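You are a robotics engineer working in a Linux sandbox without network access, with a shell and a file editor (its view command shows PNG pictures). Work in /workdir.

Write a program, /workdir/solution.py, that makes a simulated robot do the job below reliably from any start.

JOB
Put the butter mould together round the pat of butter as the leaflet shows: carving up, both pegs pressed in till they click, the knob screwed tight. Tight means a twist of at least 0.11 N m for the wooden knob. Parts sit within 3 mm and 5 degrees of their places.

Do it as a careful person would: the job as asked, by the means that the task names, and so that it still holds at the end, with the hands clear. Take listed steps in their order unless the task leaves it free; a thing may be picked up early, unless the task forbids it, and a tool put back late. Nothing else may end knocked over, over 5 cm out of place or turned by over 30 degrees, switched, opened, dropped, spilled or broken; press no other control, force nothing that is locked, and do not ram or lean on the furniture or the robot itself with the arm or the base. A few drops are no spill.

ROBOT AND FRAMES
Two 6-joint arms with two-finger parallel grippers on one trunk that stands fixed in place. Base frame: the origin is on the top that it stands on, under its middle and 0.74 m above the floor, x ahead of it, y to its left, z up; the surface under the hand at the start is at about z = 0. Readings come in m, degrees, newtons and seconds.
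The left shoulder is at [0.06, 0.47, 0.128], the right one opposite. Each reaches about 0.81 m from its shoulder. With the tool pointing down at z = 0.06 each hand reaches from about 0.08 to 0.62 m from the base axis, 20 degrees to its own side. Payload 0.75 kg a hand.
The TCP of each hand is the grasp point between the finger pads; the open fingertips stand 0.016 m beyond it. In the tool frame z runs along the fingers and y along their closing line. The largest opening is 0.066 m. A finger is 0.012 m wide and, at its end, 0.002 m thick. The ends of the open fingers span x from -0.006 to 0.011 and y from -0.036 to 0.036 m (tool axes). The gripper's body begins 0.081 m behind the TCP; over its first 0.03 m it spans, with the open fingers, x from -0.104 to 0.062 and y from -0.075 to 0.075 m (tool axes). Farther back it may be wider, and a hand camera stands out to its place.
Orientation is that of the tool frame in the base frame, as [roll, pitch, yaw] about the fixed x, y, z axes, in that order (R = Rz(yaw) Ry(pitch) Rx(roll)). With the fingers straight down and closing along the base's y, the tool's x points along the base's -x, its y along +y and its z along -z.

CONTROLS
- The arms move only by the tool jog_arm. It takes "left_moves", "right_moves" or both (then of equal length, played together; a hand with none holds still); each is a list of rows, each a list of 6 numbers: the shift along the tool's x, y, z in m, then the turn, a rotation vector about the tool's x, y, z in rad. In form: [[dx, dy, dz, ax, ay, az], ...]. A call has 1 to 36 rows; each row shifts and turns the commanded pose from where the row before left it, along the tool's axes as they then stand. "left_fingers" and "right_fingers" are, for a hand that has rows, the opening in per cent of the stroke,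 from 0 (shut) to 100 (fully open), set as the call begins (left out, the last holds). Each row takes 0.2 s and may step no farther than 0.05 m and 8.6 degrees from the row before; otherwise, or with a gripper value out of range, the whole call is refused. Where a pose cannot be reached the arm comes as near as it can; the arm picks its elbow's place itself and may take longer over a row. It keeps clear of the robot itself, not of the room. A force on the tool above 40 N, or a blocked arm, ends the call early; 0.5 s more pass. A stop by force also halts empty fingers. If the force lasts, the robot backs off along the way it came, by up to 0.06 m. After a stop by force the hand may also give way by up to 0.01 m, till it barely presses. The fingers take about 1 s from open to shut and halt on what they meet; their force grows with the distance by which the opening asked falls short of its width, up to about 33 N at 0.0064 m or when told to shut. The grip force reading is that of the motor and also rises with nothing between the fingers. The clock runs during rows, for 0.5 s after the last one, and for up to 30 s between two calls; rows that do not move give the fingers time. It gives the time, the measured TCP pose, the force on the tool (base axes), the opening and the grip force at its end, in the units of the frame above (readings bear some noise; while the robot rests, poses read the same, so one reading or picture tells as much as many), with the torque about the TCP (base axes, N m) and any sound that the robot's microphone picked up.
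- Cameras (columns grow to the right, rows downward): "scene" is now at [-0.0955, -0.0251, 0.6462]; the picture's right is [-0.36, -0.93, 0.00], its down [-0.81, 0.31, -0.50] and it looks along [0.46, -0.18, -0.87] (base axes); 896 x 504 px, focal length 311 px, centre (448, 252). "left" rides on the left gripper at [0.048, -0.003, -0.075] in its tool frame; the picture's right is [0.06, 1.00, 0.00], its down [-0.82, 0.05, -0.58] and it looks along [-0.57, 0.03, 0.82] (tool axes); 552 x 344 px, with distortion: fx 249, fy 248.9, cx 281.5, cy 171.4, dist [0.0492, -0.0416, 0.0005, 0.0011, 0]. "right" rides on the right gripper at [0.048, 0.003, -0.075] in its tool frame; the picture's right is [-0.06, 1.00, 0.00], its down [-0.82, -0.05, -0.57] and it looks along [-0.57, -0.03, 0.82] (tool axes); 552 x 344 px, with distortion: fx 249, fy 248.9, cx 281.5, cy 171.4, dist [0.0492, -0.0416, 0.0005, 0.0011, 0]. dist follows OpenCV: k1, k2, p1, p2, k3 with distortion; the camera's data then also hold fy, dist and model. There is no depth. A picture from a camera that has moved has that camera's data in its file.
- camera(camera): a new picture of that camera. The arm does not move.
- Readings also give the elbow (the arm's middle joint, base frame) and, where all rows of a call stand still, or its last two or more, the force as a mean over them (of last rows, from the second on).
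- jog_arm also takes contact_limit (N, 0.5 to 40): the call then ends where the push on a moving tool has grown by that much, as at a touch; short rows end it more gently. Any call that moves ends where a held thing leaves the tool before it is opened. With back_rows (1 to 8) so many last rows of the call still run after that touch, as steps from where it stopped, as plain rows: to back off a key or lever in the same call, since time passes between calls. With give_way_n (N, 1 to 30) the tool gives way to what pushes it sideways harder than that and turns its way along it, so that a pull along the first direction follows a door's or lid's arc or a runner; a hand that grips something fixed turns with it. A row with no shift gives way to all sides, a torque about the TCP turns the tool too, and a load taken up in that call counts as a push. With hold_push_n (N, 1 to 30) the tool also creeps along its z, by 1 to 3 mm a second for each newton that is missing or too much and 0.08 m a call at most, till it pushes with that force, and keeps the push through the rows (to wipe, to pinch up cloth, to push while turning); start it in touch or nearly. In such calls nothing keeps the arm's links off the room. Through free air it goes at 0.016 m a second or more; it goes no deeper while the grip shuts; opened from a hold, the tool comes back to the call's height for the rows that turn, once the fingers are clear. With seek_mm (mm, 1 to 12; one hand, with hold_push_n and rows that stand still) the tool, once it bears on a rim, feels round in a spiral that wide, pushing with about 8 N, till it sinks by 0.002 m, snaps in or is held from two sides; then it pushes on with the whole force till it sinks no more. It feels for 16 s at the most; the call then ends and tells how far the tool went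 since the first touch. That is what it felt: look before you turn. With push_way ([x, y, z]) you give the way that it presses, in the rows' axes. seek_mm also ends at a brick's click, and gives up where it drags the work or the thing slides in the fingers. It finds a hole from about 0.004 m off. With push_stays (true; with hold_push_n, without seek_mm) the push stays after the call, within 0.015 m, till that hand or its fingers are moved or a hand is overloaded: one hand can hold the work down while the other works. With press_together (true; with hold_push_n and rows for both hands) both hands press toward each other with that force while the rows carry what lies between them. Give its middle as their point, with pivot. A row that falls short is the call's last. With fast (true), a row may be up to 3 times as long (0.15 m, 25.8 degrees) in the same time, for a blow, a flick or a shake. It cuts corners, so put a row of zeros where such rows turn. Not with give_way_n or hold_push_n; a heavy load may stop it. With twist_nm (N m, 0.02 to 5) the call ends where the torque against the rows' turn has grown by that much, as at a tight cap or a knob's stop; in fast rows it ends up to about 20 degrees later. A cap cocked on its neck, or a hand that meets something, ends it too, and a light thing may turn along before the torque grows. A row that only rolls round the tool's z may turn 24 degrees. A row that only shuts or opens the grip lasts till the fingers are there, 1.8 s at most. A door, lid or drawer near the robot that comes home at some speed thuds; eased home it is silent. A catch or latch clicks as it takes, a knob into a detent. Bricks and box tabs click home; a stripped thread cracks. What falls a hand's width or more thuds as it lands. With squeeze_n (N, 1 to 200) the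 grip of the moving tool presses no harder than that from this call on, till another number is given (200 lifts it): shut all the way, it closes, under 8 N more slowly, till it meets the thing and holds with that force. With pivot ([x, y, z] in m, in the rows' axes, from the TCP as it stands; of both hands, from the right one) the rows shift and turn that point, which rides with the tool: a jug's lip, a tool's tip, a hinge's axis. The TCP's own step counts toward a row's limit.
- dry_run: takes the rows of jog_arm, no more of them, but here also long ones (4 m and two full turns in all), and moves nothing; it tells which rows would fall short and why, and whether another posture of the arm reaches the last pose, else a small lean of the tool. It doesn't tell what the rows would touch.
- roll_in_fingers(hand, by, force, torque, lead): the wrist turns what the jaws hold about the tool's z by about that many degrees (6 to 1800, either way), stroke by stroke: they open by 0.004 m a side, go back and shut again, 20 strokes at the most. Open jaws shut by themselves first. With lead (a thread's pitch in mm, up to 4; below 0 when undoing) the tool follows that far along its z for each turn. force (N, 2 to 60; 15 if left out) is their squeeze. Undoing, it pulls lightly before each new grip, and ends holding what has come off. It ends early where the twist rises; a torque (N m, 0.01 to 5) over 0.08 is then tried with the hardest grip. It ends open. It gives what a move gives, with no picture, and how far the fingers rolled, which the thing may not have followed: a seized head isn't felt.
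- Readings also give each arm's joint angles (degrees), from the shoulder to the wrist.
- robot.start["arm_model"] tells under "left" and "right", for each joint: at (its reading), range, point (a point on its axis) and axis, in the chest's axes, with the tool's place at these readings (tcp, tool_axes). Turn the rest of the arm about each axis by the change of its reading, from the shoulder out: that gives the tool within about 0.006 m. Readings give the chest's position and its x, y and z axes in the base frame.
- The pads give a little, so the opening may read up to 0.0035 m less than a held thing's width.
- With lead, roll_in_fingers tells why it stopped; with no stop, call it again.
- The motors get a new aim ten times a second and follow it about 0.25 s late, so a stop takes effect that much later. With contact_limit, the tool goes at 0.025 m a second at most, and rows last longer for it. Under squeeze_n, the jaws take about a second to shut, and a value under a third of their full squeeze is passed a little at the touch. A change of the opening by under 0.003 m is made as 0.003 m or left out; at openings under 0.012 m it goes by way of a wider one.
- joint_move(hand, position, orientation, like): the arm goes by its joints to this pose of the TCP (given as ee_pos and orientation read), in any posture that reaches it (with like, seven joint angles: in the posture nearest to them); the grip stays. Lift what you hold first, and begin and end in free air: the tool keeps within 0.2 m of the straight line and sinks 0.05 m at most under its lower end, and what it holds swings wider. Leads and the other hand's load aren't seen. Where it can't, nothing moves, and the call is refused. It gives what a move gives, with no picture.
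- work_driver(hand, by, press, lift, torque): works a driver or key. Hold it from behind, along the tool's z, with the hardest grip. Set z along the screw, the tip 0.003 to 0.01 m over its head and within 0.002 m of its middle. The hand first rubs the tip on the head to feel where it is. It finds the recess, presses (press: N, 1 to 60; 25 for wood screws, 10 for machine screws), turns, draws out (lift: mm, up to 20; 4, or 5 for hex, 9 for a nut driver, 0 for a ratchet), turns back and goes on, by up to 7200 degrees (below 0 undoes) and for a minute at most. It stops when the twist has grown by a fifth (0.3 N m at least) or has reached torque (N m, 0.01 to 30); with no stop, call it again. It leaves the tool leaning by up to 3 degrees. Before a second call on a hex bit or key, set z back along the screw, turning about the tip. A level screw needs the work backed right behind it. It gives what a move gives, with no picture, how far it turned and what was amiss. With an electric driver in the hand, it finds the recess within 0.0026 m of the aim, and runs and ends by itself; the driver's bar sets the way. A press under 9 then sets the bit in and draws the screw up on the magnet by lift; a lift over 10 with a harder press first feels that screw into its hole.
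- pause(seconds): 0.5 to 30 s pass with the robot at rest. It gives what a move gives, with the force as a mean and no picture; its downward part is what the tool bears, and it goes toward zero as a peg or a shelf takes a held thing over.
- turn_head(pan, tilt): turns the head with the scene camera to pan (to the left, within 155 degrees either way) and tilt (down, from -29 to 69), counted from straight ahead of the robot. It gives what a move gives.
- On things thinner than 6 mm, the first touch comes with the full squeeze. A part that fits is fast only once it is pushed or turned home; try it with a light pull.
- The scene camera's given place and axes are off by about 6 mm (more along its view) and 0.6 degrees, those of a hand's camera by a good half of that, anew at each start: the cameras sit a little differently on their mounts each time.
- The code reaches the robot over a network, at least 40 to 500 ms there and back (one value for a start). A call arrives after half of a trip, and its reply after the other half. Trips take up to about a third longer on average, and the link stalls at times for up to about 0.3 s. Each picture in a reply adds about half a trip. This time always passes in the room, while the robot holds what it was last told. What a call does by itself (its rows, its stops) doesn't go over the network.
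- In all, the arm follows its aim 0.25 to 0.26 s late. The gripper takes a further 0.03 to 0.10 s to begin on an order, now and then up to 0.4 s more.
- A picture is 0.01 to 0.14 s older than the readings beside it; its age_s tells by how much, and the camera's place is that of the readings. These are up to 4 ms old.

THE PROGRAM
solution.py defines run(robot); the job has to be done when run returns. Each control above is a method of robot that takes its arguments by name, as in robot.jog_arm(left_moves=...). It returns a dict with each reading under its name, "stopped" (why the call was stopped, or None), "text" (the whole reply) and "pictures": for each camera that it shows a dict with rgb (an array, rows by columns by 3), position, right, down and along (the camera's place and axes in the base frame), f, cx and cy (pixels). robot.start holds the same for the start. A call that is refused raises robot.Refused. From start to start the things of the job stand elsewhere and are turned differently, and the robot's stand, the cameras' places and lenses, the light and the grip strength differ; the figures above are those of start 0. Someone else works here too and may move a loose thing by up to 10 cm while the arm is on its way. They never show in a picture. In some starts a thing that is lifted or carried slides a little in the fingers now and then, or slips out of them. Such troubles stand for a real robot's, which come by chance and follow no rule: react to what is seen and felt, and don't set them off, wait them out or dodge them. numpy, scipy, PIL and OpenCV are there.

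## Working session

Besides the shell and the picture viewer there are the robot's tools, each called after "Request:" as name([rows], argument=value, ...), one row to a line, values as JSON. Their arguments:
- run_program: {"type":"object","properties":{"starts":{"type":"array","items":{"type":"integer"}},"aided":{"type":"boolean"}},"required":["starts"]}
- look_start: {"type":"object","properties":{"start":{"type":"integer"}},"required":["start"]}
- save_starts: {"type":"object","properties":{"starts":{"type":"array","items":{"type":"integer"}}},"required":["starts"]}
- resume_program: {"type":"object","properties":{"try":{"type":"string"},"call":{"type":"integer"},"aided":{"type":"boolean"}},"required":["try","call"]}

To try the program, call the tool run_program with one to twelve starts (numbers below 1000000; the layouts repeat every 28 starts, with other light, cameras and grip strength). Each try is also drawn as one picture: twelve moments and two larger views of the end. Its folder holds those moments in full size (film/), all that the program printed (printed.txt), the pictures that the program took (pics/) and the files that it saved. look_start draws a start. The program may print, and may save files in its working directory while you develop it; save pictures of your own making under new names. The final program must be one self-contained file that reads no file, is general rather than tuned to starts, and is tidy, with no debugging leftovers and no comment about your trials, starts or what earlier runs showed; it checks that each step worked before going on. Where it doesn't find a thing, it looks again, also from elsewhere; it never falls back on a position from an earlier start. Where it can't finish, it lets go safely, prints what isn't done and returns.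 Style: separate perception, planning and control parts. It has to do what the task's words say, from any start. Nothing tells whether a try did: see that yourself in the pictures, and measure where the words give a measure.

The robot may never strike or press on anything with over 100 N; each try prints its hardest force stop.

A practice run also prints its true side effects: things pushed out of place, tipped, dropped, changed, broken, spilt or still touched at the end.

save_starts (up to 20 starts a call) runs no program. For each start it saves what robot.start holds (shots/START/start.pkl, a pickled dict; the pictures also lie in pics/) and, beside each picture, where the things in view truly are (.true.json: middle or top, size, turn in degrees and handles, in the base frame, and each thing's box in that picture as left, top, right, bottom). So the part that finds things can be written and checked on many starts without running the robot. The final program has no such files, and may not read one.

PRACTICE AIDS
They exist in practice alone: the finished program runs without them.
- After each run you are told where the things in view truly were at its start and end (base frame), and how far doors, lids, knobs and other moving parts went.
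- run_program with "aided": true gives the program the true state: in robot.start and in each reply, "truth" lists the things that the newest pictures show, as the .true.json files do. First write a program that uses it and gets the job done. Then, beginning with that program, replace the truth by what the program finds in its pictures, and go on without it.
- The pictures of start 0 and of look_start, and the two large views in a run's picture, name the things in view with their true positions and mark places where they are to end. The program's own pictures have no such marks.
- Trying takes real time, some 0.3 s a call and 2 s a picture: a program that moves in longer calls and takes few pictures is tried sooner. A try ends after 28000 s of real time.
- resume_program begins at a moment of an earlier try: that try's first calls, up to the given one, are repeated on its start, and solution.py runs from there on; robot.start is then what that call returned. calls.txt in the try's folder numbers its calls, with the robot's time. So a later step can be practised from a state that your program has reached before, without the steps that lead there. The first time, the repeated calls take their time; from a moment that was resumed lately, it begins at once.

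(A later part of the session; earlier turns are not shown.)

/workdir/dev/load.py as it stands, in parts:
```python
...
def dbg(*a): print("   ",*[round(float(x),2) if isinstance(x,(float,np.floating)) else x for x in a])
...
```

```bash
cd /workdir && sed -n 40,92p runs/060_start164/dbg.txt; sed -n 500,660p runs/060_start164/dbg.txt | grep -v -E "settle|anchored"; sed -n 1,251p src/b_models.py
```

```text
44 confirm knob 0.75 [-0.18 -0.08 -0.03  0.08 -0.02  0.03]
44 [ck cal call 44 t=111 real 129 robot 44 cpu 27]
46 confirm base 1.24 [ 0.03 -0.11  0.35  0.27  0.27  0.04]
46 confirm butter 1.41 [-0.13 -0.14 -0.1   0.28 -0.4   0.11]
46 confirm plate 1.28 [ 0.14  0.21 -0.05  0.27  0.17  0.29]
46 confirm block 1.31 [ 0.03 -0.09 -0.06 -0.2  -0.02 -0.05]
46 confirm yoke 1.04 [ 0.01  0.11 -0.07 -0.23  0.04 -0.13]
46 confirm yoke 0.9 [-0.02 -0.11 -0.03  0.37 -0.29  0.11]
46 confirm knob 0.74 [-0.29 -0.21 -0.04  0.02 -0.11 -0.02]
46 ROUTE block 1.87 left -0.98 False
48 anchored [ 1.47  0.33  0.61 -0.09 -0.07 -0.18]
49 spot block 0.88 263 [-5.06 -7.25 -1.11  2.41 -2.41  0.78]
51 anchored [ 0.84 -1.    1.32 -0.07 -0.07  0.21]
52 spot block 0.98 141 [ 2.03 -0.28 -0.05  0.11  0.55 -0.06]
53 settle [-0.16  0.72 -0.29 -0.14 -0.08  0.23]
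54 spot block 0.95 142 [-0.23  0.29  0.22 -0.03 -0.17  0.04]
55 settle [-1.34  0.55 -0.7  -0.19  0.07 -0.04]
56 settle [ 0.32  0.93  0.52  0.13  0.09 -0.21]
57 settle [-0.24 -0.48  0.44 -0.05 -0.18 -0.08]
58 shut 57.5 miss [ 0.49  0.04 -0.48  0.19 -0.01  0.06]
60 held 0.92 123 [ 1.73 -0.08 -2.74 -0.39 -0.22 -0.23]
62 anchored [ 0.   -0.43 -0.02  0.08  0.09  0.04]
62 watch 13 2.1
64 anchored [ 0.31 -0.76  3.1   0.13 -0.15  0.17]
66 fits 0.96/128 0.95/123 0.91/394 0.74/154
66 fuse [0.86 0.75 0.96 0.87] [-0.23  6.37  3.57 -0.54  0.44 -0.03]
66 base [-0.39 -0.63 -0.44 -0.08 -0.14 -0.11]
66 grip [ 0.54  0.01 -0.83  0.21  0.05  0.01]
66 stands [-3.28 -2.88 23.02 -3.47  2.34  0.05]
69 fits 0.95/178 0.93/123 0.92/338 0.72/167
69 fuse [0.93 0.62 0.95 0.87] [-0.46  6.32  3.52 -0.52  0.42 -0.05]
69 base [ 0.21 -0.04  0.19  0.    0.02  0.02]
69 grip [ 0.13 -0.01 -0.21 -0.01 -0.13 -0.01]
69 stands [-4.31 -2.77 10.07 -3.94  2.58  0.13]
70 settle [-0.24  0.31 -1.74  0.12 -0.01  0.02]
71 settle [ 0.02 -0.47  1.32 -0.38 -0.   -0.08]
72 settle [-0.35  0.54 -0.66 -0.08 -0.01  0.13]
75 fits 0.93/208 0.94/122 0.90/371 0.79/170
75 fuse [0.96 0.62 0.96 0.85] [-0.29  6.43  3.43 -0.53  0.39 -0.08]
75 base [-0.68  0.19 -0.11 -0.03 -0.05 -0.08]
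75 grip [ 0.01 -0.   -0.01 -0.18  0.04 -0.08]
75 stands [ 0.77 -0.69  3.08 -3.69  2.19  0.43]
75 sunk 4.69 of 0.54
78 fits 0.87/186 0.94/123 0.90/346 0.82/175
78 fuse [0.97 0.77 0.96 0.83] [-0.19  6.37  3.47 -0.51  0.45 -0.07]
78 base [-0.14  0.11 -0.05  0.    0.04 -0.04]
78 grip [-0.2   0.01  0.27  0.33  0.11  0.1 ]
78 stands [-0.63 -1.57  3.7  -0.31  0.11  1.18]
78 sunk 0.05 of 0.85
82 fits 0.92/190 0.93/123 0.91/354 0.70/170
82 fuse [0.92 0.65 0.95 0.9 ] [-0.14  6.05  3.46 -0.62  0.44 -0.03]
82 base [ 0.3  -0.1   0.06  0.08 -0.02 -0.01]
82 grip [ 0.16  0.02 -0.19 -0.2  -0.1  -0.04]
364 fuse [0.86 0.98 0.99 0.96] [-0.33  0.87 -0.82 -0.1   0.05  0.04]
364 polished 0.74/185 0.82/256 0.98/168 0.40/276 0.64/236 [ 136.84 -121.07   -0.96] [-0.    0.01 -1.  ]
364 fuse [0.74 0.68 0.99] [0. 0. 0. 0. 0. 0.]
364 fuse [0.89 0.99 0.99 0.97] [-0.12  0.71 -0.92 -0.06  0.07  0.04]
364 polished 0.74/202 0.82/276 0.98/188 0.37/296 0.71/211 [ 137.   -121.14   10.97] [-0.   -0.01  1.  ]
364 fuse [1.] [0. 0. 0. 0. 0. 0.]
364 fuse [1.] [0. 0. 0. 0. 0. 0.]
364 polished 0.12/257 0.11/187 0.61/214 0.26/296 0.27/248 [ 127.42 -144.77   40.07] [ 0.17 -0.98  0.1 ]
364 fuse [1.] [0. 0. 0. 0. 0. 0.]
364 fuse [1.] [0. 0. 0. 0. 0. 0.]
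364 polished 0.12/204 0.11/204 0.51/190 0.22/276 0.23/170 [ 130.42 -132.38   38.67] [ 0.12  0.99 -0.1 ]
364 fuse [] [0. 0. 0. 0. 0. 0.]
364 fuse [] [0. 0. 0. 0. 0. 0.]
364 polished 0.09/277 0.12/206 0.10/85 0.22/276 0.25/223 [ 131.08 -134.57   38.32] [-0.15 -0.98 -0.11]
364 fuse [1.] [0. 0. 0. 0. 0. 0.]
364 fuse [1.] [0. 0. 0. 0. 0. 0.]
364 polished 0.12/196 0.11/191 0.53/206 0.22/296 0.26/189 [ 123.67 -142.19   39.89] [-0.12  0.99  0.1 ]
364 merits [0.66 0.71 0.66 0.74 0.66 0.66 0.68 0.69 0.27 0.23 0.16 0.24] [0.49 0.34 0.34 0.48 0.39 0.32 0.29 0.41 0.17 0.08 0.08 0.14]
364 FOUND block 0.74 [ 138.83 -121.68    8.87] [ 0.01 -0.01  1.  ]
364 ROUTE block 8.0 right -0.98 False
367 spot block 0.89 240 [ 1.79 -2.11  0.31  0.61 -0.59 -0.08]
370 spot block 0.86 243 [ 1.11 -1.05  1.66 -0.1   0.11 -0.01]
373 spot block 0.85 243 [ 0.29 -0.37  0.43 -0.09 -0.12 -0.02]
375 shut 57.5 miss [ 0.13  0.72  0.44 -0.11 -0.04 -0.11]
377 held 0.83 222 [ 0.19 -0.72 -0.38  0.12  0.18 -0.06]
379 watch 37 1.57
383 fits 0.91/127 0.85/222 0.73/287 0.87/185
383 fuse [0.8  0.89 0.96 0.63] [-1.38 -3.62  0.46  0.53 -0.16 -0.05]
383 base [ 0.89  2.38  1.16 -0.35  0.07  0.09]
383 grip [ 0.16  0.02 -0.2  -0.76 -0.34 -0.12]
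383 stands [ 0.76  1.37 22.59  3.3   3.06  0.19]
386 fits 0.87/147 0.81/222 0.74/270 0.89/187
386 fuse [0.82 0.85 0.94 0.6 ] [-1.49 -3.97  0.31  0.53 -0.06 -0.08]
386 base [ 0.15  0.28  0.19 -0.02 -0.04  0.02]
386 grip [ 0.    0.01 -0.01  0.21 -0.08 -0.03]
386 stands [-2.34  1.53 12.2   4.09  2.4  -0.03]
392 fits 0.92/186 0.75/205 0.81/336 0.88/192
392 fuse [0.83 0.76 0.92 0.52] [-0.98 -3.59 -0.2   0.5  -0.06 -0.03]
392 base [-0.85 -1.73  0.2   0.05 -0.03  0.02]
392 grip [ 0.03 -0.01 -0.14  0.16 -0.02  0.05]
392 stands [ 0.54 -0.89  6.14  3.48  2.18 -0.17]
392 sunk 1.5 of 3.83
396 fits 0.87/156 0.80/222 0.73/277 0.89/192
396 fuse [0.75 0.88 0.95 0.64] [-1.18 -4.   -0.04  0.55 -0.12 -0.09]
396 base [ 0.14  0.49 -0.09 -0.06  0.02  0.05]
396 grip [-0.03  0.    0.1  -0.2  -0.08 -0.03]
396 stands [-3.38  2.94 11.67  3.74  2.31  0.05]
403 fits 0.84/194 0.78/187 0.79/327 0.88/192
403 fuse [0.83 0.76 0.92 0.52] [-1.15 -3.47 -0.06  0.48 -0.04  0.02]
403 base [-0.56 -1.77 -0.    0.05 -0.04 -0.13]
403 grip [ 0.05 -0.01 -0.13  0.16  0.03 -0.  ]
403 stands [ 0.58 -1.23  4.71  3.45  2.12  0.07]
403 sunk 2.86 of 3.82
406 fits 0.82/233 0.76/199 0.73/289 0.89/144
406 fuse [0.95 0.9  0.94 0.8 ] [-1.56 -3.96 -0.26  0.49 -0.07  0.  ]
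406 base [ 0.17  0.45  0.33 -0.04  0.04 -0.03]
406 grip [-0.01  0.02  0.16  0.21  0.32  0.08]
406 stands [-0.07 -0.41 -0.21  0.15 -0.12 -0.21]
406 sunk 4.03 of 3.88
411 fits 0.86/367 0.91/201 0.76/323 0.85/166
411 fuse [0.94 0.87 0.97 0.91] [-0.87 -3.95 -0.04  0.47 -0.12  0.  ]
411 base [-0.52 -0.17 -0.27  0.09  0.01  0.04]
411 SEATED block [ 0.47  0.37 -0.25 -0.19  0.03 -0.21] [0.58 0.55 0.37]
411 DONE block
411 [ck s1 call 411 t=760 real 859 robot 537 cpu 124]
417 confirm base 1.17 [-0.26 -1.31  0.05  0.28  0.12 -0.09]
417 confirm butter 1.41 [-0.22 -0.15 -0.1   0.27 -0.42 -0.07]
417 confirm plate 1.28 [0.3  0.16 0.02 0.21 0.15 0.2 ]
417 confirm yoke 1.04 [-0.35  0.46 -0.04 -0.14  0.01 -0.14]
417 confirm yoke 0.93 [-0.19  0.31 -0.04  0.44 -0.29 -0.09]
417 confirm knob 0.75 [ 0.32  0.2  -0.02  0.03 -0.04  0.  ]
417 ROUTE butter 22.47 right -0.77 False
420 spot butter 0.71 189 [-10.2    7.87  10.    -3.37 -13.92  -1.24]
420 MISHAP the butter cannot be gripped as planned
427 confirm base 1.17 [-0.33 -1.33  0.07  0.22  0.19 -0.15]
427 confirm butter 1.35 [-5.34 -7.42 -0.37  0.02  0.11  0.29]
427 confirm plate 1.28 [0.24 0.13 0.02 0.19 0.19 0.2 ]
427 confirm yoke 1.04 [-0.25  0.44 -0.06 -0.21  0.01 -0.16]
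427 confirm yoke 0.92 [-0.16  0.16 -0.04  0.45 -0.31 -0.15]
427 confirm knob 0.74 [ 0.16  0.05 -0.03  0.06 -0.06  0.01]
427 find butter 1.4 [531.33  31.96  46.05  12.41   9.98  79.84]
427 ROUTE butter 14.45 right -0.68 False
430 spot butter 0.9 190 [-12.5    4.76   8.82  -2.44 -14.29  -0.73]
430 MISHAP the butter cannot be gripped as planned
437 confirm base 1.17 [-0.28 -1.47  0.04  0.24  0.18 -0.13]
437 confirm butter 1.37 [-2.52 -4.55 -0.35  0.25  0.05  0.72]
437 confirm plate 1.28 [0.33 0.16 0.01 0.23 0.16 0.2 ]
437 confirm yoke 1.04 [-0.38  0.56 -0.08 -0.14  0.1  -0.17]
437 confirm yoke 0.93 [-0.16  0.1  -0.08  0.37 -0.3  -0.05]
437 confirm knob 0.75 [ 0.17  0.12 -0.03  0.04 -0.17 -0.01]
437 ROUTE butter 11.8 right -0.77 False
440 spot butter 0.8 190 [ 0.3   2.83 -0.96  0.35  0.18 -0.95]
443 spot butter 0.75 153 [ 0.59 -1.93  0.79  0.03 -0.12  1.13]
445 spot butter 0.81 137 [ 0.28  0.02  0.89 -0.85  0.24 -0.42]
448 shut 52.1 miss [-0.36 -0.87 -0.06 -1.19  0.19  2.83]
450 MISHAP the right arm is held back
453 ROUTE butter 0.36 right -0.77 False
455 watch 60 1.25
459 fits 0.99/12 0.51/117 0.76/382 0.77/147
459 fuse [0.78 0.21 0.98 0.8 ] [-1.73 -6.91 -0.68 -1.22 -0.07 -0.61]
459 base [ 0.1   2.64  0.24  1.55 -0.12  0.63]
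459 grip [ 0.84  0.    3.93 -0.43 -1.04 -1.41]
459 stands [ 0.17  1.26 11.19 -0.38  0.8   1.12]
462 fits 0.95/16 0.49/119 0.76/378 0.74/148
462 fuse [0.97 1.   0.91] [-1.37 -3.44 -0.18  0.03 -0.45 -0.26]
462 base [-0.25 -3.24 -0.43 -1.17  0.32 -0.37]
462 grip [ 2.35 -0.11 -0.93 -0.27  1.81 -0.23]
462 stands [-0.25  0.77  7.57 -0.18  0.79  0.8 ]
464 landed [0.3  0.13]
469 fits 0.98/67 0.75/146 0.78/338 0.94/192
469 fuse [0.99 0.97 0.99 0.98] [-1.51 -1.43  0.17  0.3  -0.51  0.38]
469 base [ 0.15 -2.11 -0.28 -0.36  0.12 -0.61]
469 SEATED butter [ 2.18  0.04  0.02  0.13 -0.08 -0.92] [2.62 0.8  0.15]
473 fits 0.91/237 0.89/192 0.81/337 0.94/192
473 fuse [1.   1.   1.   0.99] [-0.84 -1.83  0.35  0.09 -0.2   0.06]
473 base [-0.79  0.3  -0.37  0.2  -0.28  0.3 ]
473 SEATED butter [ 2.08  0.09  0.03 -0.07 -0.04 -0.67] [2.4  0.64 0.1 ]
473 MISHAP the butter does not sit in its place
482 confirm base 1.11 [0.71 0.7  0.27 0.42 0.55 0.16]
482 confirm plate 1.29 [0.34 0.14 0.03 0.22 0.19 0.17]
482 confirm yoke 1.04 [-0.36  0.5  -0.07 -0.21  0.11 -0.14]
482 confirm yoke 0.93 [-0.17  0.15 -0.04  0.45 -0.32  0.  ]
482 confirm knob 0.76 [ 0.24  0.13 -0.02  0.06 -0.14  0.01]
482 ROUTE butter 0.32 left -1.00 False
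485 spot butter 0.74 150 [ 0.26  1.08  0.99  0.15  0.67 -0.2 ]
488 spot butter 0.97 120 [-0.28 -1.85 -1.43  0.19 -0.64  0.  ]
490 spot butter 0.93 120 [-0.15 -0.28 -0.2   0.03 -0.05 -0.07]

# ======================================================================
# Models of the things (millimetres; a part's origin is the middle of its top)
# ======================================================================


class Solid:
    """Boxes that hide what lies behind them and are in the way."""

    def __init__(self, boxes):
        self.boxes = np.array(boxes)
        self.bounds = np.array([self.boxes[:, 0].min(0), self.boxes[:, 1].max(0)])


class Shape(Solid):
    """A solid of boxes less boxes, or a turned profile, with the edges that pictures show.

    Marks are thin lines that help to find the shape but not to measure it; their edge numbers are negative.
    """

    def __init__(self, add=(), cut=(), circles=(), lines=(), marks=(), profile=None, rounding=0):
        self.rounding = rounding * MM
        self.profile = None if profile is None else np.array(profile, float) * MM
        segments = [np.array(line, float) * MM for line in lines]
        circles = [np.array(circle, float) * MM for circle in circles]
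        if profile is None:
            boxes, edges = self.carve(add, cut)
            segments += [edge - np.sign(edge - boxes[0].mean(0)) * self.rounding for edge in edges]
        else:
            pairs = zip(profile, profile[1:])
            boxes = [box(-r, r, -r, r, z0, z1) for (r0, z0), (r1, z1) in pairs for r in [0.42 * (r0 + r1)]
                     if z0 > z1]
            circles += [np.array([0, 0, z, r]) for r, z in self.profile]
        pieces = [self.along_line(*segment) for segment in segments]
        pieces += [self.along_circle(*circle) for circle in circles]
        marks = [self.along_line(*np.array(mark, float) * MM) for mark in marks]
        self.points, self.tangents, edge = self.joined(marks + pieces)
        self.edge = edge - len(marks)
        super().__init__(boxes)
        self.skin = np.concatenate([box_points(b, 8 * MM) for b in self.boxes])
        self.core = np.concatenate([0.6 * box_points(b, 12 * MM) + 0.4 * b.mean(0) for b in self.boxes])

    @staticmethod
    def carve(add, cut):
        """Boxes that fill the solid, and its edges."""
        corners = np.array(list(add) + list(cut))
        grid = [np.unique(corners[:, :, axis].round(7)) for axis in range(3)]
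        middles = np.stack(np.meshgrid(*[(g[1:] + g[:-1]) / 2 for g in grid], indexing="ij"), -1)
        full = np.zeros(middles.shape[:3], bool)
        for boxes, value in ((add, True), (cut, False)):
            for low, high in boxes:
                full[np.all((middles > low) & (middles < high), -1)] = value
        edges = []
        for axis in range(3):
            i, j = [other for other in range(3) if other != axis]
            cells = np.pad(full, 1).astype(int).transpose(i, j, axis)
            sharp = (cells[1:, 1:] + cells[:-1, 1:] + cells[1:, :-1] + cells[:-1, :-1]) % 2
            for a, b in zip(*np.nonzero(sharp.any(2))):
                for ends in np.nonzero(np.diff(sharp[a, b]))[0].reshape(-1, 2):
                    edge = np.zeros((2, 3))
                    edge[:, i], edge[:, j], edge[:, axis] = grid[i][a], grid[j][b], grid[axis][ends]
                    edges.append(edge)
        boxes, left = [], full.copy()
        while left.any():
            low = np.array(np.unravel_index(np.argmax(left), left.shape))
            high = low + 1
            for axis, step in enumerate(np.eye(3, dtype=int)):
                while high[axis] < full.shape[axis] and full[tuple(map(slice, low, high + step))].all():
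                    high = high + step
                while low[axis] > 0 and full[tuple(map(slice, low - step, high))].all():
                    low = low - step
            left[tuple(map(slice, low, high))] = False
            boxes.append([[grid[axis][corner[axis]] for axis in range(3)] for corner in (low, high)])
        return np.array(boxes), edges

    @staticmethod
    def along_line(start, end):
        length = np.linalg.norm(end - start)
        count = int(np.clip(length / (1.5 * MM), 1, 45))
        margin = min(0.5, 0.7 * MM / length)
        share = margin + (1 - 2 * margin) * (np.arange(count) + 0.5) / count
        return start + (end - start) * share[:, None], np.tile(unit(end - start), (count, 1))

    @staticmethod
    def along_circle(x, y, z, radius):
        angle = np.linspace(0, 2 * np.pi, int(np.clip(radius * 4 / MM, 12, 40)), endpoint=False)
        cos, sin, zero = np.cos(angle), np.sin(angle), 0 * angle
        return [x, y, z] + radius * np.c_[cos, sin, zero], np.c_[-sin, cos, zero]

    @staticmethod
    def joined(pieces):
        edge = np.concatenate([[k] * len(points) for k, (points, _) in enumerate(pieces)])
        return np.concatenate([p for p, _ in pieces]), np.concatenate([t for _, t in pieces]), edge

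    def outline(self, eye):
        """The edge points that the shape itself leaves in sight, their tangents and edge numbers."""
        points, tangents, edge = self.points, self.tangents, self.edge
        if self.profile is not None:
            points, tangents, edge, seen = self.turned_outline(eye)
        elif self.rounding:
            outward = np.sign(points - self.bounds.mean(0)) * (1 - np.abs(tangents))
            normal = unit(np.cross(tangents, eye - points))
            normal *= np.sign((normal * outward).sum(1))[:, None]
            points, seen = points + normal * self.rounding, (normal * outward > -1e-6).all(1)
        else:
            seen = ~behind(points, eye, self.boxes)
        return points[seen], tangents[seen], edge[seen]

    def turned_outline(self, eye):
        """The top's rim, and the line along which the smooth surface turns away from the eye."""
        (radii, heights), points = self.profile.T, self.points
        slopes = np.diff(np.r_[[[0, 0]], self.profile, [[0, heights[-1]]]], axis=0)
        outward = (unit(points[:, :2]) * (eye - points)[:, :2]).sum(1)
        facing = [slopes[k, 0] * (eye - points)[:, 2] > slopes[k, 1] * outward for k in (self.edge, self.edge + 1)]
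        keep = (facing[0] != facing[1]) | (self.edge == 0)
        points, tangents, edge = points[keep], self.tangents[keep], np.minimum(self.edge[keep], 1)
        bearing, distance = np.arctan2(eye[1], eye[0]), np.hypot(eye[0], eye[1]) + 1e-9
        for (r0, z0), (r1, z1) in zip(self.profile, self.profile[1:]):
            cos = (r0 + (r1 - r0) / (z1 - z0 - 1e-9) * (eye[2] - z0)) / distance
            for side in (1, -1) if abs(cos) < 1 else ():
                out = turn(Z * (bearing + side * np.arccos(cos))) @ X
                more, along = self.along_line(out * r0 + Z * z0, out * r1 + Z * z1)
                points, tangents = np.r_[points, more], np.r_[tangents, side * along]
                edge = np.r_[edge, [1] * len(more)]
        probe = points + unit(eye - points) * np.geomspace(0.5 * MM, 0.11, 40)[:, None, None]
        radius = np.interp(-probe[..., 2], -heights, radii, left=0, right=0)
        return points, tangents, edge, ~(np.hypot(probe[..., 0], probe[..., 1]) < radius - 0.03 * MM).any(0)


class Group(Solid):
    """Shapes that stand square to one another, as one shape."""

    def __init__(self, members):
        self.members = members
        super().__init__([np.sort(carry(pose, b), axis=0) for shape, pose in members for b in shape.boxes])
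        self.core = np.concatenate([carry(pose, shape.core) for shape, pose in members])

    def outline(self, eye):
        pieces = []
        for k, (shape, pose) in enumerate(self.members):
            points, tangents, edge = shape.outline(carry(inverse(pose), eye[None])[0])
            pieces.append((carry(pose, points), tangents @ pose[:3, :3].T, np.where(edge < 0, edge, edge + 1000 * k)))
        points, tangents, edge = map(np.concatenate, zip(*pieces))
        seen = ~behind(points, eye, self.boxes)
        return points[seen], tangents[seen], edge[seen]


def both_ends(*boxes):
    return [b for one in boxes for b in (one, np.sort(one * [-1, 1, 1], axis=0))]


def both_sides(*boxes):
    return [b for one in boxes for b in (one, np.sort(one * [1, -1, 1], axis=0))]


BOARD_TOP, BASE_TOP = 12 * MM, 32 * MM
SHAPES = {
    "base": Shape([box(-105, 105, -60, 60, -20, 0)],
                  [box(-49.9, 49.9, -29.9, 29.9, -4, 1)] + both_sides(box(-30.4, 30.4, 31.6, 40.4, -12, 1)),
                  circles=[(73, 0, 0, 4.3), (-73, 0, 0, 4.3)]),
    "block": Shape([box(-49.5, 49.5, -29.5, 29.5, -12, 0)], circles=[(0, 0, 0, 5.2)],
                   marks=[[(-41, y, 0), (41, y, 0)] for y in (-23.9, 23.9)]
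                   + [[(x, -20, 0), (x, 20, 0)] for x in (-44.4, 44.4)]),
    "butter": Shape([box(-47, 47, -27, 27, -40, 0)], rounding=4.2),
    "side": Shape([box(-90, 90, -6, 6, -62, 0), box(-30, 30, -4, 4, -72, -62)],
                  both_ends(box(49.6, 58.6, 1, 7, -63, 1), box(64.6, 81.5, -7, 7, -8, 1))),
    "end": Shape([box(-4, 4, -34.5, 34.5, -62, 0)]),
    "yoke": Shape([box(-8, 8, -53, 53, -34, 0)], [box(-9, 9, -43, 43, -35, -14)], circles=[(0, 0, 0, 4.6)]),
    "peg": Shape(profile=[(5, 0), (9, -4), (9, -15), (4, -15), (4, -92.5), (3.4, -94.6), (2, -96), (0.1, -96.5)]),
    "plate": Shape([box(-49, 49, -29, 29, -12, 0)]),
    "knob": Shape(profile=[(12, 0), (16, -5), (15.1, -17.7), (10.2, -23), (9.8, -32)]),
    "board": Shape([box(-155, 155, -420, 420, -12, 0), box(23, 127, -280, -190, 0, 14),
                    box(-127, -43, -223, -147, 0, 16), box(69, 101, -50, 50, 0, 34.5)]),
}

# What else is in the way: the leaflet (in the work board's frame), the table, the camera's pole and the arms' feet.
LEAFLET = Solid([box(0, 20, -235, 235, 0, 300)]), at(165, 272, -12) @ frame(turn(Y * 28 * DEG))
TABLE = Solid([box(-500, 1200, -1200, 1200, -500, 0)]), np.eye(4)
STANDS = Solid([box(-52, 52, -25, 25, 0, 50), box(-46, 46, -42, 42, 0, 50), box(-29, 29, -51, 51, 0, 50),
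                box(-60, 39, -36, 36, 0, 150), box(-90, 22, -25, 25, 0, 400)]
               + both_sides(box(-150, 110, 365, 575, 0, 22), box(0, 170, 420, 530, 0, 22),
                            box(-20, 140, 392, 548, 0, 170))), np.eye(4)

FOREARM = Solid([box(-30, 330, -35, 35, -35, 35)])

# Log red over green, log blue over green and log green, each against the work board's.
RED_WOOD, PALE_WOOD, DARK_WOOD = (1.35, -1.16, -0.3), (0.69, -0.69, 1.1), (1.1, -0.7, -1.4)
COLOURS = {"base": RED_WOOD, "plate": RED_WOOD, "butter": (0.52, -1.44, 1.5), "yoke": DARK_WOOD,
           "knob": DARK_WOOD, "block": PALE_WOOD, "side": PALE_WOOD, "end": PALE_WOOD, "peg": PALE_WOOD}

# Where the racks hold their parts, in the work board's frame.
RACKED = {"side": [at(43, -235, 76, -90), at(107, -235, 76, -90)],
          "end": [at(-85, -161, 62, -90), at(-85, -209, 62, -90)],
          "peg": [at(85, 28, 96.5), at(85, -28, 96.5)]}

# Where the parts belong, in the base's frame and in the leaflet's order, and the turns that leave each as it is.
SEATS = {"block": [at(0, 0, 8)], "butter": [at(0, 0, 48)], "side": [at(0, -36, 62), at(0, 36, 62, 180)],
         "end": [at(54.1, 0, 62), at(-54.1, 0, 62)], "yoke": [at(73, 0, 68), at(-73, 0, 68)],
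         "peg": [at(73, 0, 83.5), at(-73, 0, 83.5)], "plate": [at(0, 0, 60)], "knob": [at(0, 0, 94)]}
ROUND = [at(0, 0, 0, yaw) for yaw in range(0, 360, 20)]
ALIKE = {kind: {"side": ROUND[:1], "peg": ROUND, "knob": ROUND}.get(kind, ROUND[::9]) for kind in SEATS}

# The later parts that keep a seated part from being knocked out of its place.
HELD_BY = {"block": "butter", "butter": "end", "side": "end", "end": "yoke", "yoke": "peg"}

# The ways in which a loose part may lie.
ON_X_FACE, ON_Y_FACE = turn(Y * 90 * DEG), turn(X * 90 * DEG)
LYING = {"yoke": [EYE, ON_X_FACE], "side": [ON_Y_FACE, ON_Y_FACE.T], "end": [ON_X_FACE], "peg": [ON_X_FACE]}

# The room that a lost part may take up round the spot where it is sought, and the work board in tiles.
SOMEWHERE = Solid([box(-110, 110, -110, 110, -40, 75)])
TILES = Solid([box(x - 15, x + 15, y - 16, y + 16, -1, 0) for x in span(135, 27) for y in span(400, 25)])

FULL_OPENING = 0.066

# The edges of a finger that its camera sees, from the finger's inner face.
FINGER_TIP, FINGER_HEEL = np.array([9.13, 0.23, 17.19]) * MM, np.array([-0.82, -0.25, 15.99]) * MM
FINGER_INNER, FINGER_OUTER = np.array([-21.35, 5.53, -40]) * MM, np.array([15.18, 15.58, -15]) * MM
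FINGER_END, PADS = np.array([4, 0, 16.5]) * MM, np.array([4, 0, 11.5]) * MM


def on_finger(points, side, opening):
    return points * [1, side, 1] + Y * side * opening / 2


def finger_shape(opening):
    lines = [(FINGER_TIP, FINGER_HEEL), (FINGER_HEEL, FINGER_INNER), (FINGER_TIP, FINGER_OUTER)]
    return Shape([box(-1, 1, -1, 1, -301, -300)],
                 lines=[on_finger(np.array(line), side, opening) / MM for line in lines for side in (1, -1)])


@functools.lru_cache(None)
def hand_model(opening):
    """The hand as a shape, and points on it with the room that each of them needs."""
    levels = np.array([17, 14, 10, 5, 0, -8, -18, -30, -42, -56, -74.0])
    back = np.interp(-levels, [-17, 42, 56, 74], [-1, -33, -33, -22])
    front = np.interp(-levels, [-17, 42, 56, 74], [9.5, 26, 26, 22])
    inner = opening / MM / 2 + np.interp(-levels, [-10, 42], [0, 4])
    outer = opening / MM / 2 + np.interp(-levels, [-17, 42], [2, 29])
    finger = np.array([(x, side * y, z) for z, x0, x1, y0, y1 in zip(levels, back, front, inner, outer)
                       for x in np.linspace(x0, x1, 5) for y in (y0, y1) for side in (1, -1)]) * MM
    body = [box(-28, 28, -76, 76, -106, -74), box(35, 63, -13, 13, -88, -62),
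            box(-110, -28, -23, 23, -137, -82), box(-35, 35, -38, 38, -225, -106)]
    points = np.concatenate([finger] + [box_points(b, 14 * MM) for b in body])
    slabs = both_sides(*[box(back[k + 1], front[k + 1], inner[k], outer[k + 1], levels[k + 1], levels[k])
                         for k in range(len(levels) - 1)])
    return Solid(np.array(slabs + body)), points, np.interp(-points[:, 2], [-0.005, 0.07], [0, 0.007])


def hand_at(tool, opening):
    return hand_model(round(opening, 3))[0], tool
```

```bash
cd /workdir && cat /tmp/t10.py; python /tmp/t10.py 060_start164 444 456 1; sed -n 444,456p runs/060_start164/calls.txt | cut -c1-300; cat > /tmp/t17.py <<'EOF'
import glob,re,collections
import numpy as np
rows=collections.defaultdict(list)
for f in sorted(glob.glob('/workdir/runs/05[5-9]*/dbg.txt')+glob.glob('/workdir/runs/06*/dbg.txt')):
    kind=None
    for l in open(f):
        w=l.split()
        if len(w)>2 and w[1]=='ROUTE': kind=w[2]
        if len(w)>4 and w[1]=='sunk': rows[kind].append((float(w[2]),float(w[4]),f.split('/')[-2],w[0]))
for k in ('block','plate'):
    r=sorted(rows[k],key=lambda r:r[1])
    r=[x for x in r if '164' not in x[2]]
    print(k,len(r)); 
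    for x in r[:14]: print('  ',x)
EOF
python /tmp/t17.py
```

```text
exec(open('/workdir/dev/load.py').read())
import harness,built,re
run,a0,a1=sys.argv[1],int(sys.argv[2]),int(sys.argv[3]); step=int(sys.argv[4]) if len(sys.argv)>4 else 4
st,L=harness.read_log('runs/'+run)
L={k:(name,kw,r,snap) for k,name,kw,r,snap in L}
k0=max(k for k in range(a0) if k in L and L[k][3] is not None)
for n in range(k0,a1+1):
    name,kw,r,snap=L[n]
    if snap is not None: job=harness.restore(snap)
    if name=='jog_arm':
        a=job.arms['right_moves' in kw]; T=a.command.copy(); res=[]
        for row in kw[a.name+'_moves']:
            T=T@frame(turn(row[3:]),row[:3]); res.append(a.kinematics.solve(T@a.bias)/DEG)
        a.command=T; a.note(r)
        if n>=a0:
            print(n,a.name,len(res),{k:v for k,v in kw.items() if 'moves' not in k},r['stopped'],'err',a.calibration.terms[:6]/DEG)
            if step<99: print(np.array(res[::step]+res[-1:]).round())
            print('   cmd',res[-1].round(),'reached',a.kinematics.solve(a.read).__truediv__(DEG).round(),r[a.name+'_joint angles'],difference(a.read,T)/S)
            t=r['text']; print('   ',t[:t.find('clock')][:300].strip())
    if name=='joint_move':
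        a=job.arms[kw['hand']=='right']
        a.note(r); a.command=frame(Rotation.from_euler('xyz',kw['orientation'],degrees=True).as_matrix(),kw['position'])
        if n>=a0: print(n,'joint_move',r[a.name+'_joint angles'])
444 right 7 {} None err [-0.69 -1.81  1.61  2.87  1.54  0.93]
[[ 40.  50.  49.  31.  51. -58.]
 [ 40.  51.  48.  31.  51. -58.]
 [ 40.  52.  47.  31.  51. -58.]
 [ 41.  53.  46.  30.  51. -58.]
 [ 41.  54.  44.  30.  52. -58.]
 [ 41.  54.  44.  30.  52. -58.]
 [ 40.  53.  45.  30.  51. -58.]
 [ 40.  53.  45.  30.  51. -58.]]
   cmd [ 40.  53.  45.  30.  51. -58.] reached [ 40.  54.  45.  30.  52. -58.] [40.4, 54.2, 0.0, 45.5, 30.1, 51.5, -58.1] [ -3.25  -2.52 -21.27  -1.47   1.63   0.05]
    
446 right 5 {} None err [-0.69 -1.81  1.61  2.87  1.54  0.93]
[[ 41.  55.  43.  30.  52. -57.]
 [ 41.  56.  42.  29.  52. -56.]
 [ 41.  57.  40.  28.  53. -55.]
 [ 41.  57.  40.  28.  53. -55.]
 [ 41.  56.  41.  29.  53. -55.]
 [ 41.  56.  41.  29.  53. -55.]]
   cmd [ 41.  56.  41.  29.  53. -55.] reached [ 41.  57.  41.  29.  53. -56.] [41.1, 57.1, 0.0, 41.0, 28.4, 52.9, -55.8] [ -2.94  -1.97 -20.11  -1.24   1.46   0.22]
    
447 right 3 {} None err [-0.69 -1.81  1.61  2.87  1.54  0.93]
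[[ 41.  55.  41.  28.  52. -55.]
 [ 41.  55.  41.  28.  52. -55.]
 [ 41.  55.  41.  28.  53. -55.]
 [ 41.  55.  41.  28.  53. -55.]]
   cmd [ 41.  55.  41.  28.  53. -55.] reached [ 41.  57.  41.  28.  53. -55.] [41.1, 57.1, 0.0, 41.1, 27.9, 52.7, -55.3] [ -2.05  -2.82 -21.03  -1.56   1.36   0.05]
    
448 right 1 {'squeeze_n': 4.5, 'right_fingers': 0.0} None err [-0.69 -1.81  1.61  2.87  1.54  0.93]
[[ 41.  55.  41.  28.  53. -55.]
 [ 41.  55.  41.  28.  53. -55.]]
   cmd [ 41.  55.  41.  28.  53. -55.] reached [ 41.  57.  41.  28.  53. -55.] [41.1, 57.0, 0.0, 40.6, 28.3, 53.1, -55.4] [ -1.85  -1.82 -16.92  -1.06   1.42   0.12]
    
449 right 7 {} None err [-0.69 -1.81  1.61  2.87  1.54  0.93]
[[ 41.  54.  39.  28.  54. -55.]
 [ 41.  54.  39.  28.  54. -54.]
 [ 41.  54.  38.  28.  55. -54.]
 [ 41.  54.  38.  27.  56. -53.]
 [ 41.  53.  37.  27.  56. -53.]
 [ 41.  53.  37.  27.  56. -53.]
 [ 41.  55.  37.  27.  56. -53.]
 [ 41.  55.  37.  27.  56. -53.]]
   cmd [ 41.  55.  37.  27.  56. -53.] reached [ 41.  56.  38.  27.  56. -53.] [41.1, 56.4, 0.0, 38.3, 26.8, 56.0, -53.0] [ -2.64  -2.84 -29.38  -1.98   1.79  -0.08]
    
450 joint_move [41.1, 56.4, 0.0, 38.3, 26.6, 56.2, -52.7]
453 right 8 {} None err [-0.69 -1.81  1.61  2.87  1.54  0.93]
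[[ 41.  54.  37.  27.  56. -52.]
 [ 41.  54.  37.  26.  57. -52.]
 [ 41.  54.  37.  26.  57. -52.]
 [ 41.  54.  36.  26.  58. -51.]
 [ 41.  54.  36.  26.  58. -51.]
 [ 41.  54.  35.  26.  58. -51.]
 [ 41.  54.  35.  26.  58. -51.]
 [ 41.  54.  36.  26.  58. -51.]
 [ 41.  54.  36.  26.  58. -51.]]
   cmd [ 41.  54.  36.  26.  58. -51.] reached [ 41.  56.  37.  26.  58. -51.] [41.1, 56.2, 0.0, 36.7, 25.7, 58.0, -51.5] [ -2.11  -2.19 -26.77  -1.77   1.71  -0.01]
    
454 right 19 {} None err [-0.69 -1.81  1.61  2.87  1.54  0.93]
[[ 41.  53.  36.  26.  58. -51.]
 [ 41.  52.  36.  26.  58. -51.]
 [ 41.  50.  36.  26.  58. -51.]
 [ 41.  48.  36.  26.  58. -51.]
 [ 43.  45.  39.  25.  57. -50.]
 [ 46.  42.  43.  24.  55. -47.]
 [ 49.  39.  48.  22.  53. -45.]
 [ 53.  37.  53.  21.  51. -43.]
 [ 56.  34.  57.  20.  49. -40.]
 [ 59.  31.  62.  18.  47. -38.]
 [ 62.  28.  67.  17.  45. -35.]
 [ 65.  26.  71.  16.  43. -33.]
 [ 65.  28.  74.  17.  40. -35.]
 [ 65.  30.  76.  19.  37. -37.]
 [ 65.  31.  78.  20.  35. -39.]
 [ 65.  31.  78.  21.  33. -40.]
 [ 65.  32.  79.  22.  32. -40.]
 [ 65.  32.  79.  22.  32. -40.]
 [ 65.  31.  79.  21.  33. -40.]
 [ 65.  31.  79.  21.  33. -40.]]
   cmd [ 65.  31.  79.  21.  33. -40.] reached [ 65.  32.  79.  21.  33. -40.] [65.2, 32.2, 0.0, 79.3, 21.2, 32.9, -40.6] [ -3.76  -3.53 -19.71  -2.09   0.99   0.35]
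    
455 joint_move [65.1, 32.2, 0.0, 79.3, 21.2, 33.0, -40.6]
456 left 19 {'left_fingers': 100.0} None err [-0.99 -0.44  0.16  0.78  1.44 -0.14]
[[  1. -21. 103.  -2.  96.   1.]
 [  0. -20. 103.  -3.  96.   2.]
 [ -1. -18. 102.  -4.  96.   4.]
 [ -2. -15. 101.  -7.  96.   8.]
 [ -4. -12. 101. -11.  95.  12.]
 [ -6.  -9. 100. -14.  95.  16.]
 [ -7.  -5.  99. -17.  94.  20.]
 [ -9.  -2.  99. -20.  94.  24.]
 [-11.   2.  98. -24.  93.  28.]
 [-13.   6.  97. -27.  93.  32.]
 [-15.   9.  96. -31.  92.  36.]
 [-17.  13.  95. -35.  92.  41.]
 [-19.  17.  94. -39.  91.  46.]
 [-21.  22.  93. -43.  91.  51.]
 [-23.  26.  93. -47.  90.  55.]
 [-24.  28.  92. -49.  90.  58.]
 [-25.  29.  92. -50.  90.  59.]
 [-25.  29.  92. -50.  90.  59.]
 [-25.  28.  92. -50.  90.  59.]
 [-25.  28.  92. -50.  90.  59.]]
   cmd [-25.  28.  92. -50.  90.  59.] reached [-25.  29.  93. -49.  90.  59.] [24.7, 29.1, 0.0, 92.5, 49.0, 90.0, -58.9] [-2.92  0.13 -8.26  0.86  0.97 -0.2 ]
    
444 850.3 s jog_arm
445 850.6 s camera
446 852.8 s jog_arm
447 854.2 s jog_arm
448 855.9 s jog_arm
449 858.1 s jog_arm
450 859.1 s joint_move
451 861.4 s pause
452 863.7 s pause
453 866.2 s jog_arm
454 870.9 s jog_arm
455 871.9 s joint_move
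456 877.6 s jog_arm
block 87
   (3.57, 1.99, '059_start154', '77')
   (1.88, 2.03, '059_start154', '80')
   (4.22, 2.45, '060_start172', '119')
   (2.77, 2.47, '060_start172', '122')
   (3.45, 2.53, '058_start151', '74')
   (2.3, 2.55, '060_start167', '83')
   (2.64, 2.56, '059_start163', '92')
   (2.89, 2.56, '059_start163', '105')
   (2.92, 2.57, '058_start151', '77')
   (2.74, 2.59, '059_start163', '78')
   (2.93, 2.69, '060_start167', '86')
   (0.84, 2.71, '059_start163', '95')
   (0.97, 2.72, '059_start163', '81')
   (1.29, 2.76, '059_start163', '108')
plate 93
   (1.17, -0.74, '058_start140', '582')
   (2.15, 0.19, '058_start140', '566')
   (4.71, 2.6, '059_start163', '600')
   (1.58, 2.64, '059_start156', '569')
   (3.05, 2.72, '059_start156', '572')
   (3.98, 2.98, '059_start160', '588')
   (4.63, 3.11, '059_start153', '601')
   (3.85, 3.23, '060_start169', '542')
   (3.43, 3.28, '060_start169', '545')
   (2.2, 3.47, '059_start160', '591')
   (2.35, 3.49, '058_start148', '760')
   (1.13, 3.5, '055_start115', '945')
   (4.15, 3.5, '055_start115', '955')
   (5.21, 3.5, '056_start112', '1018')
```

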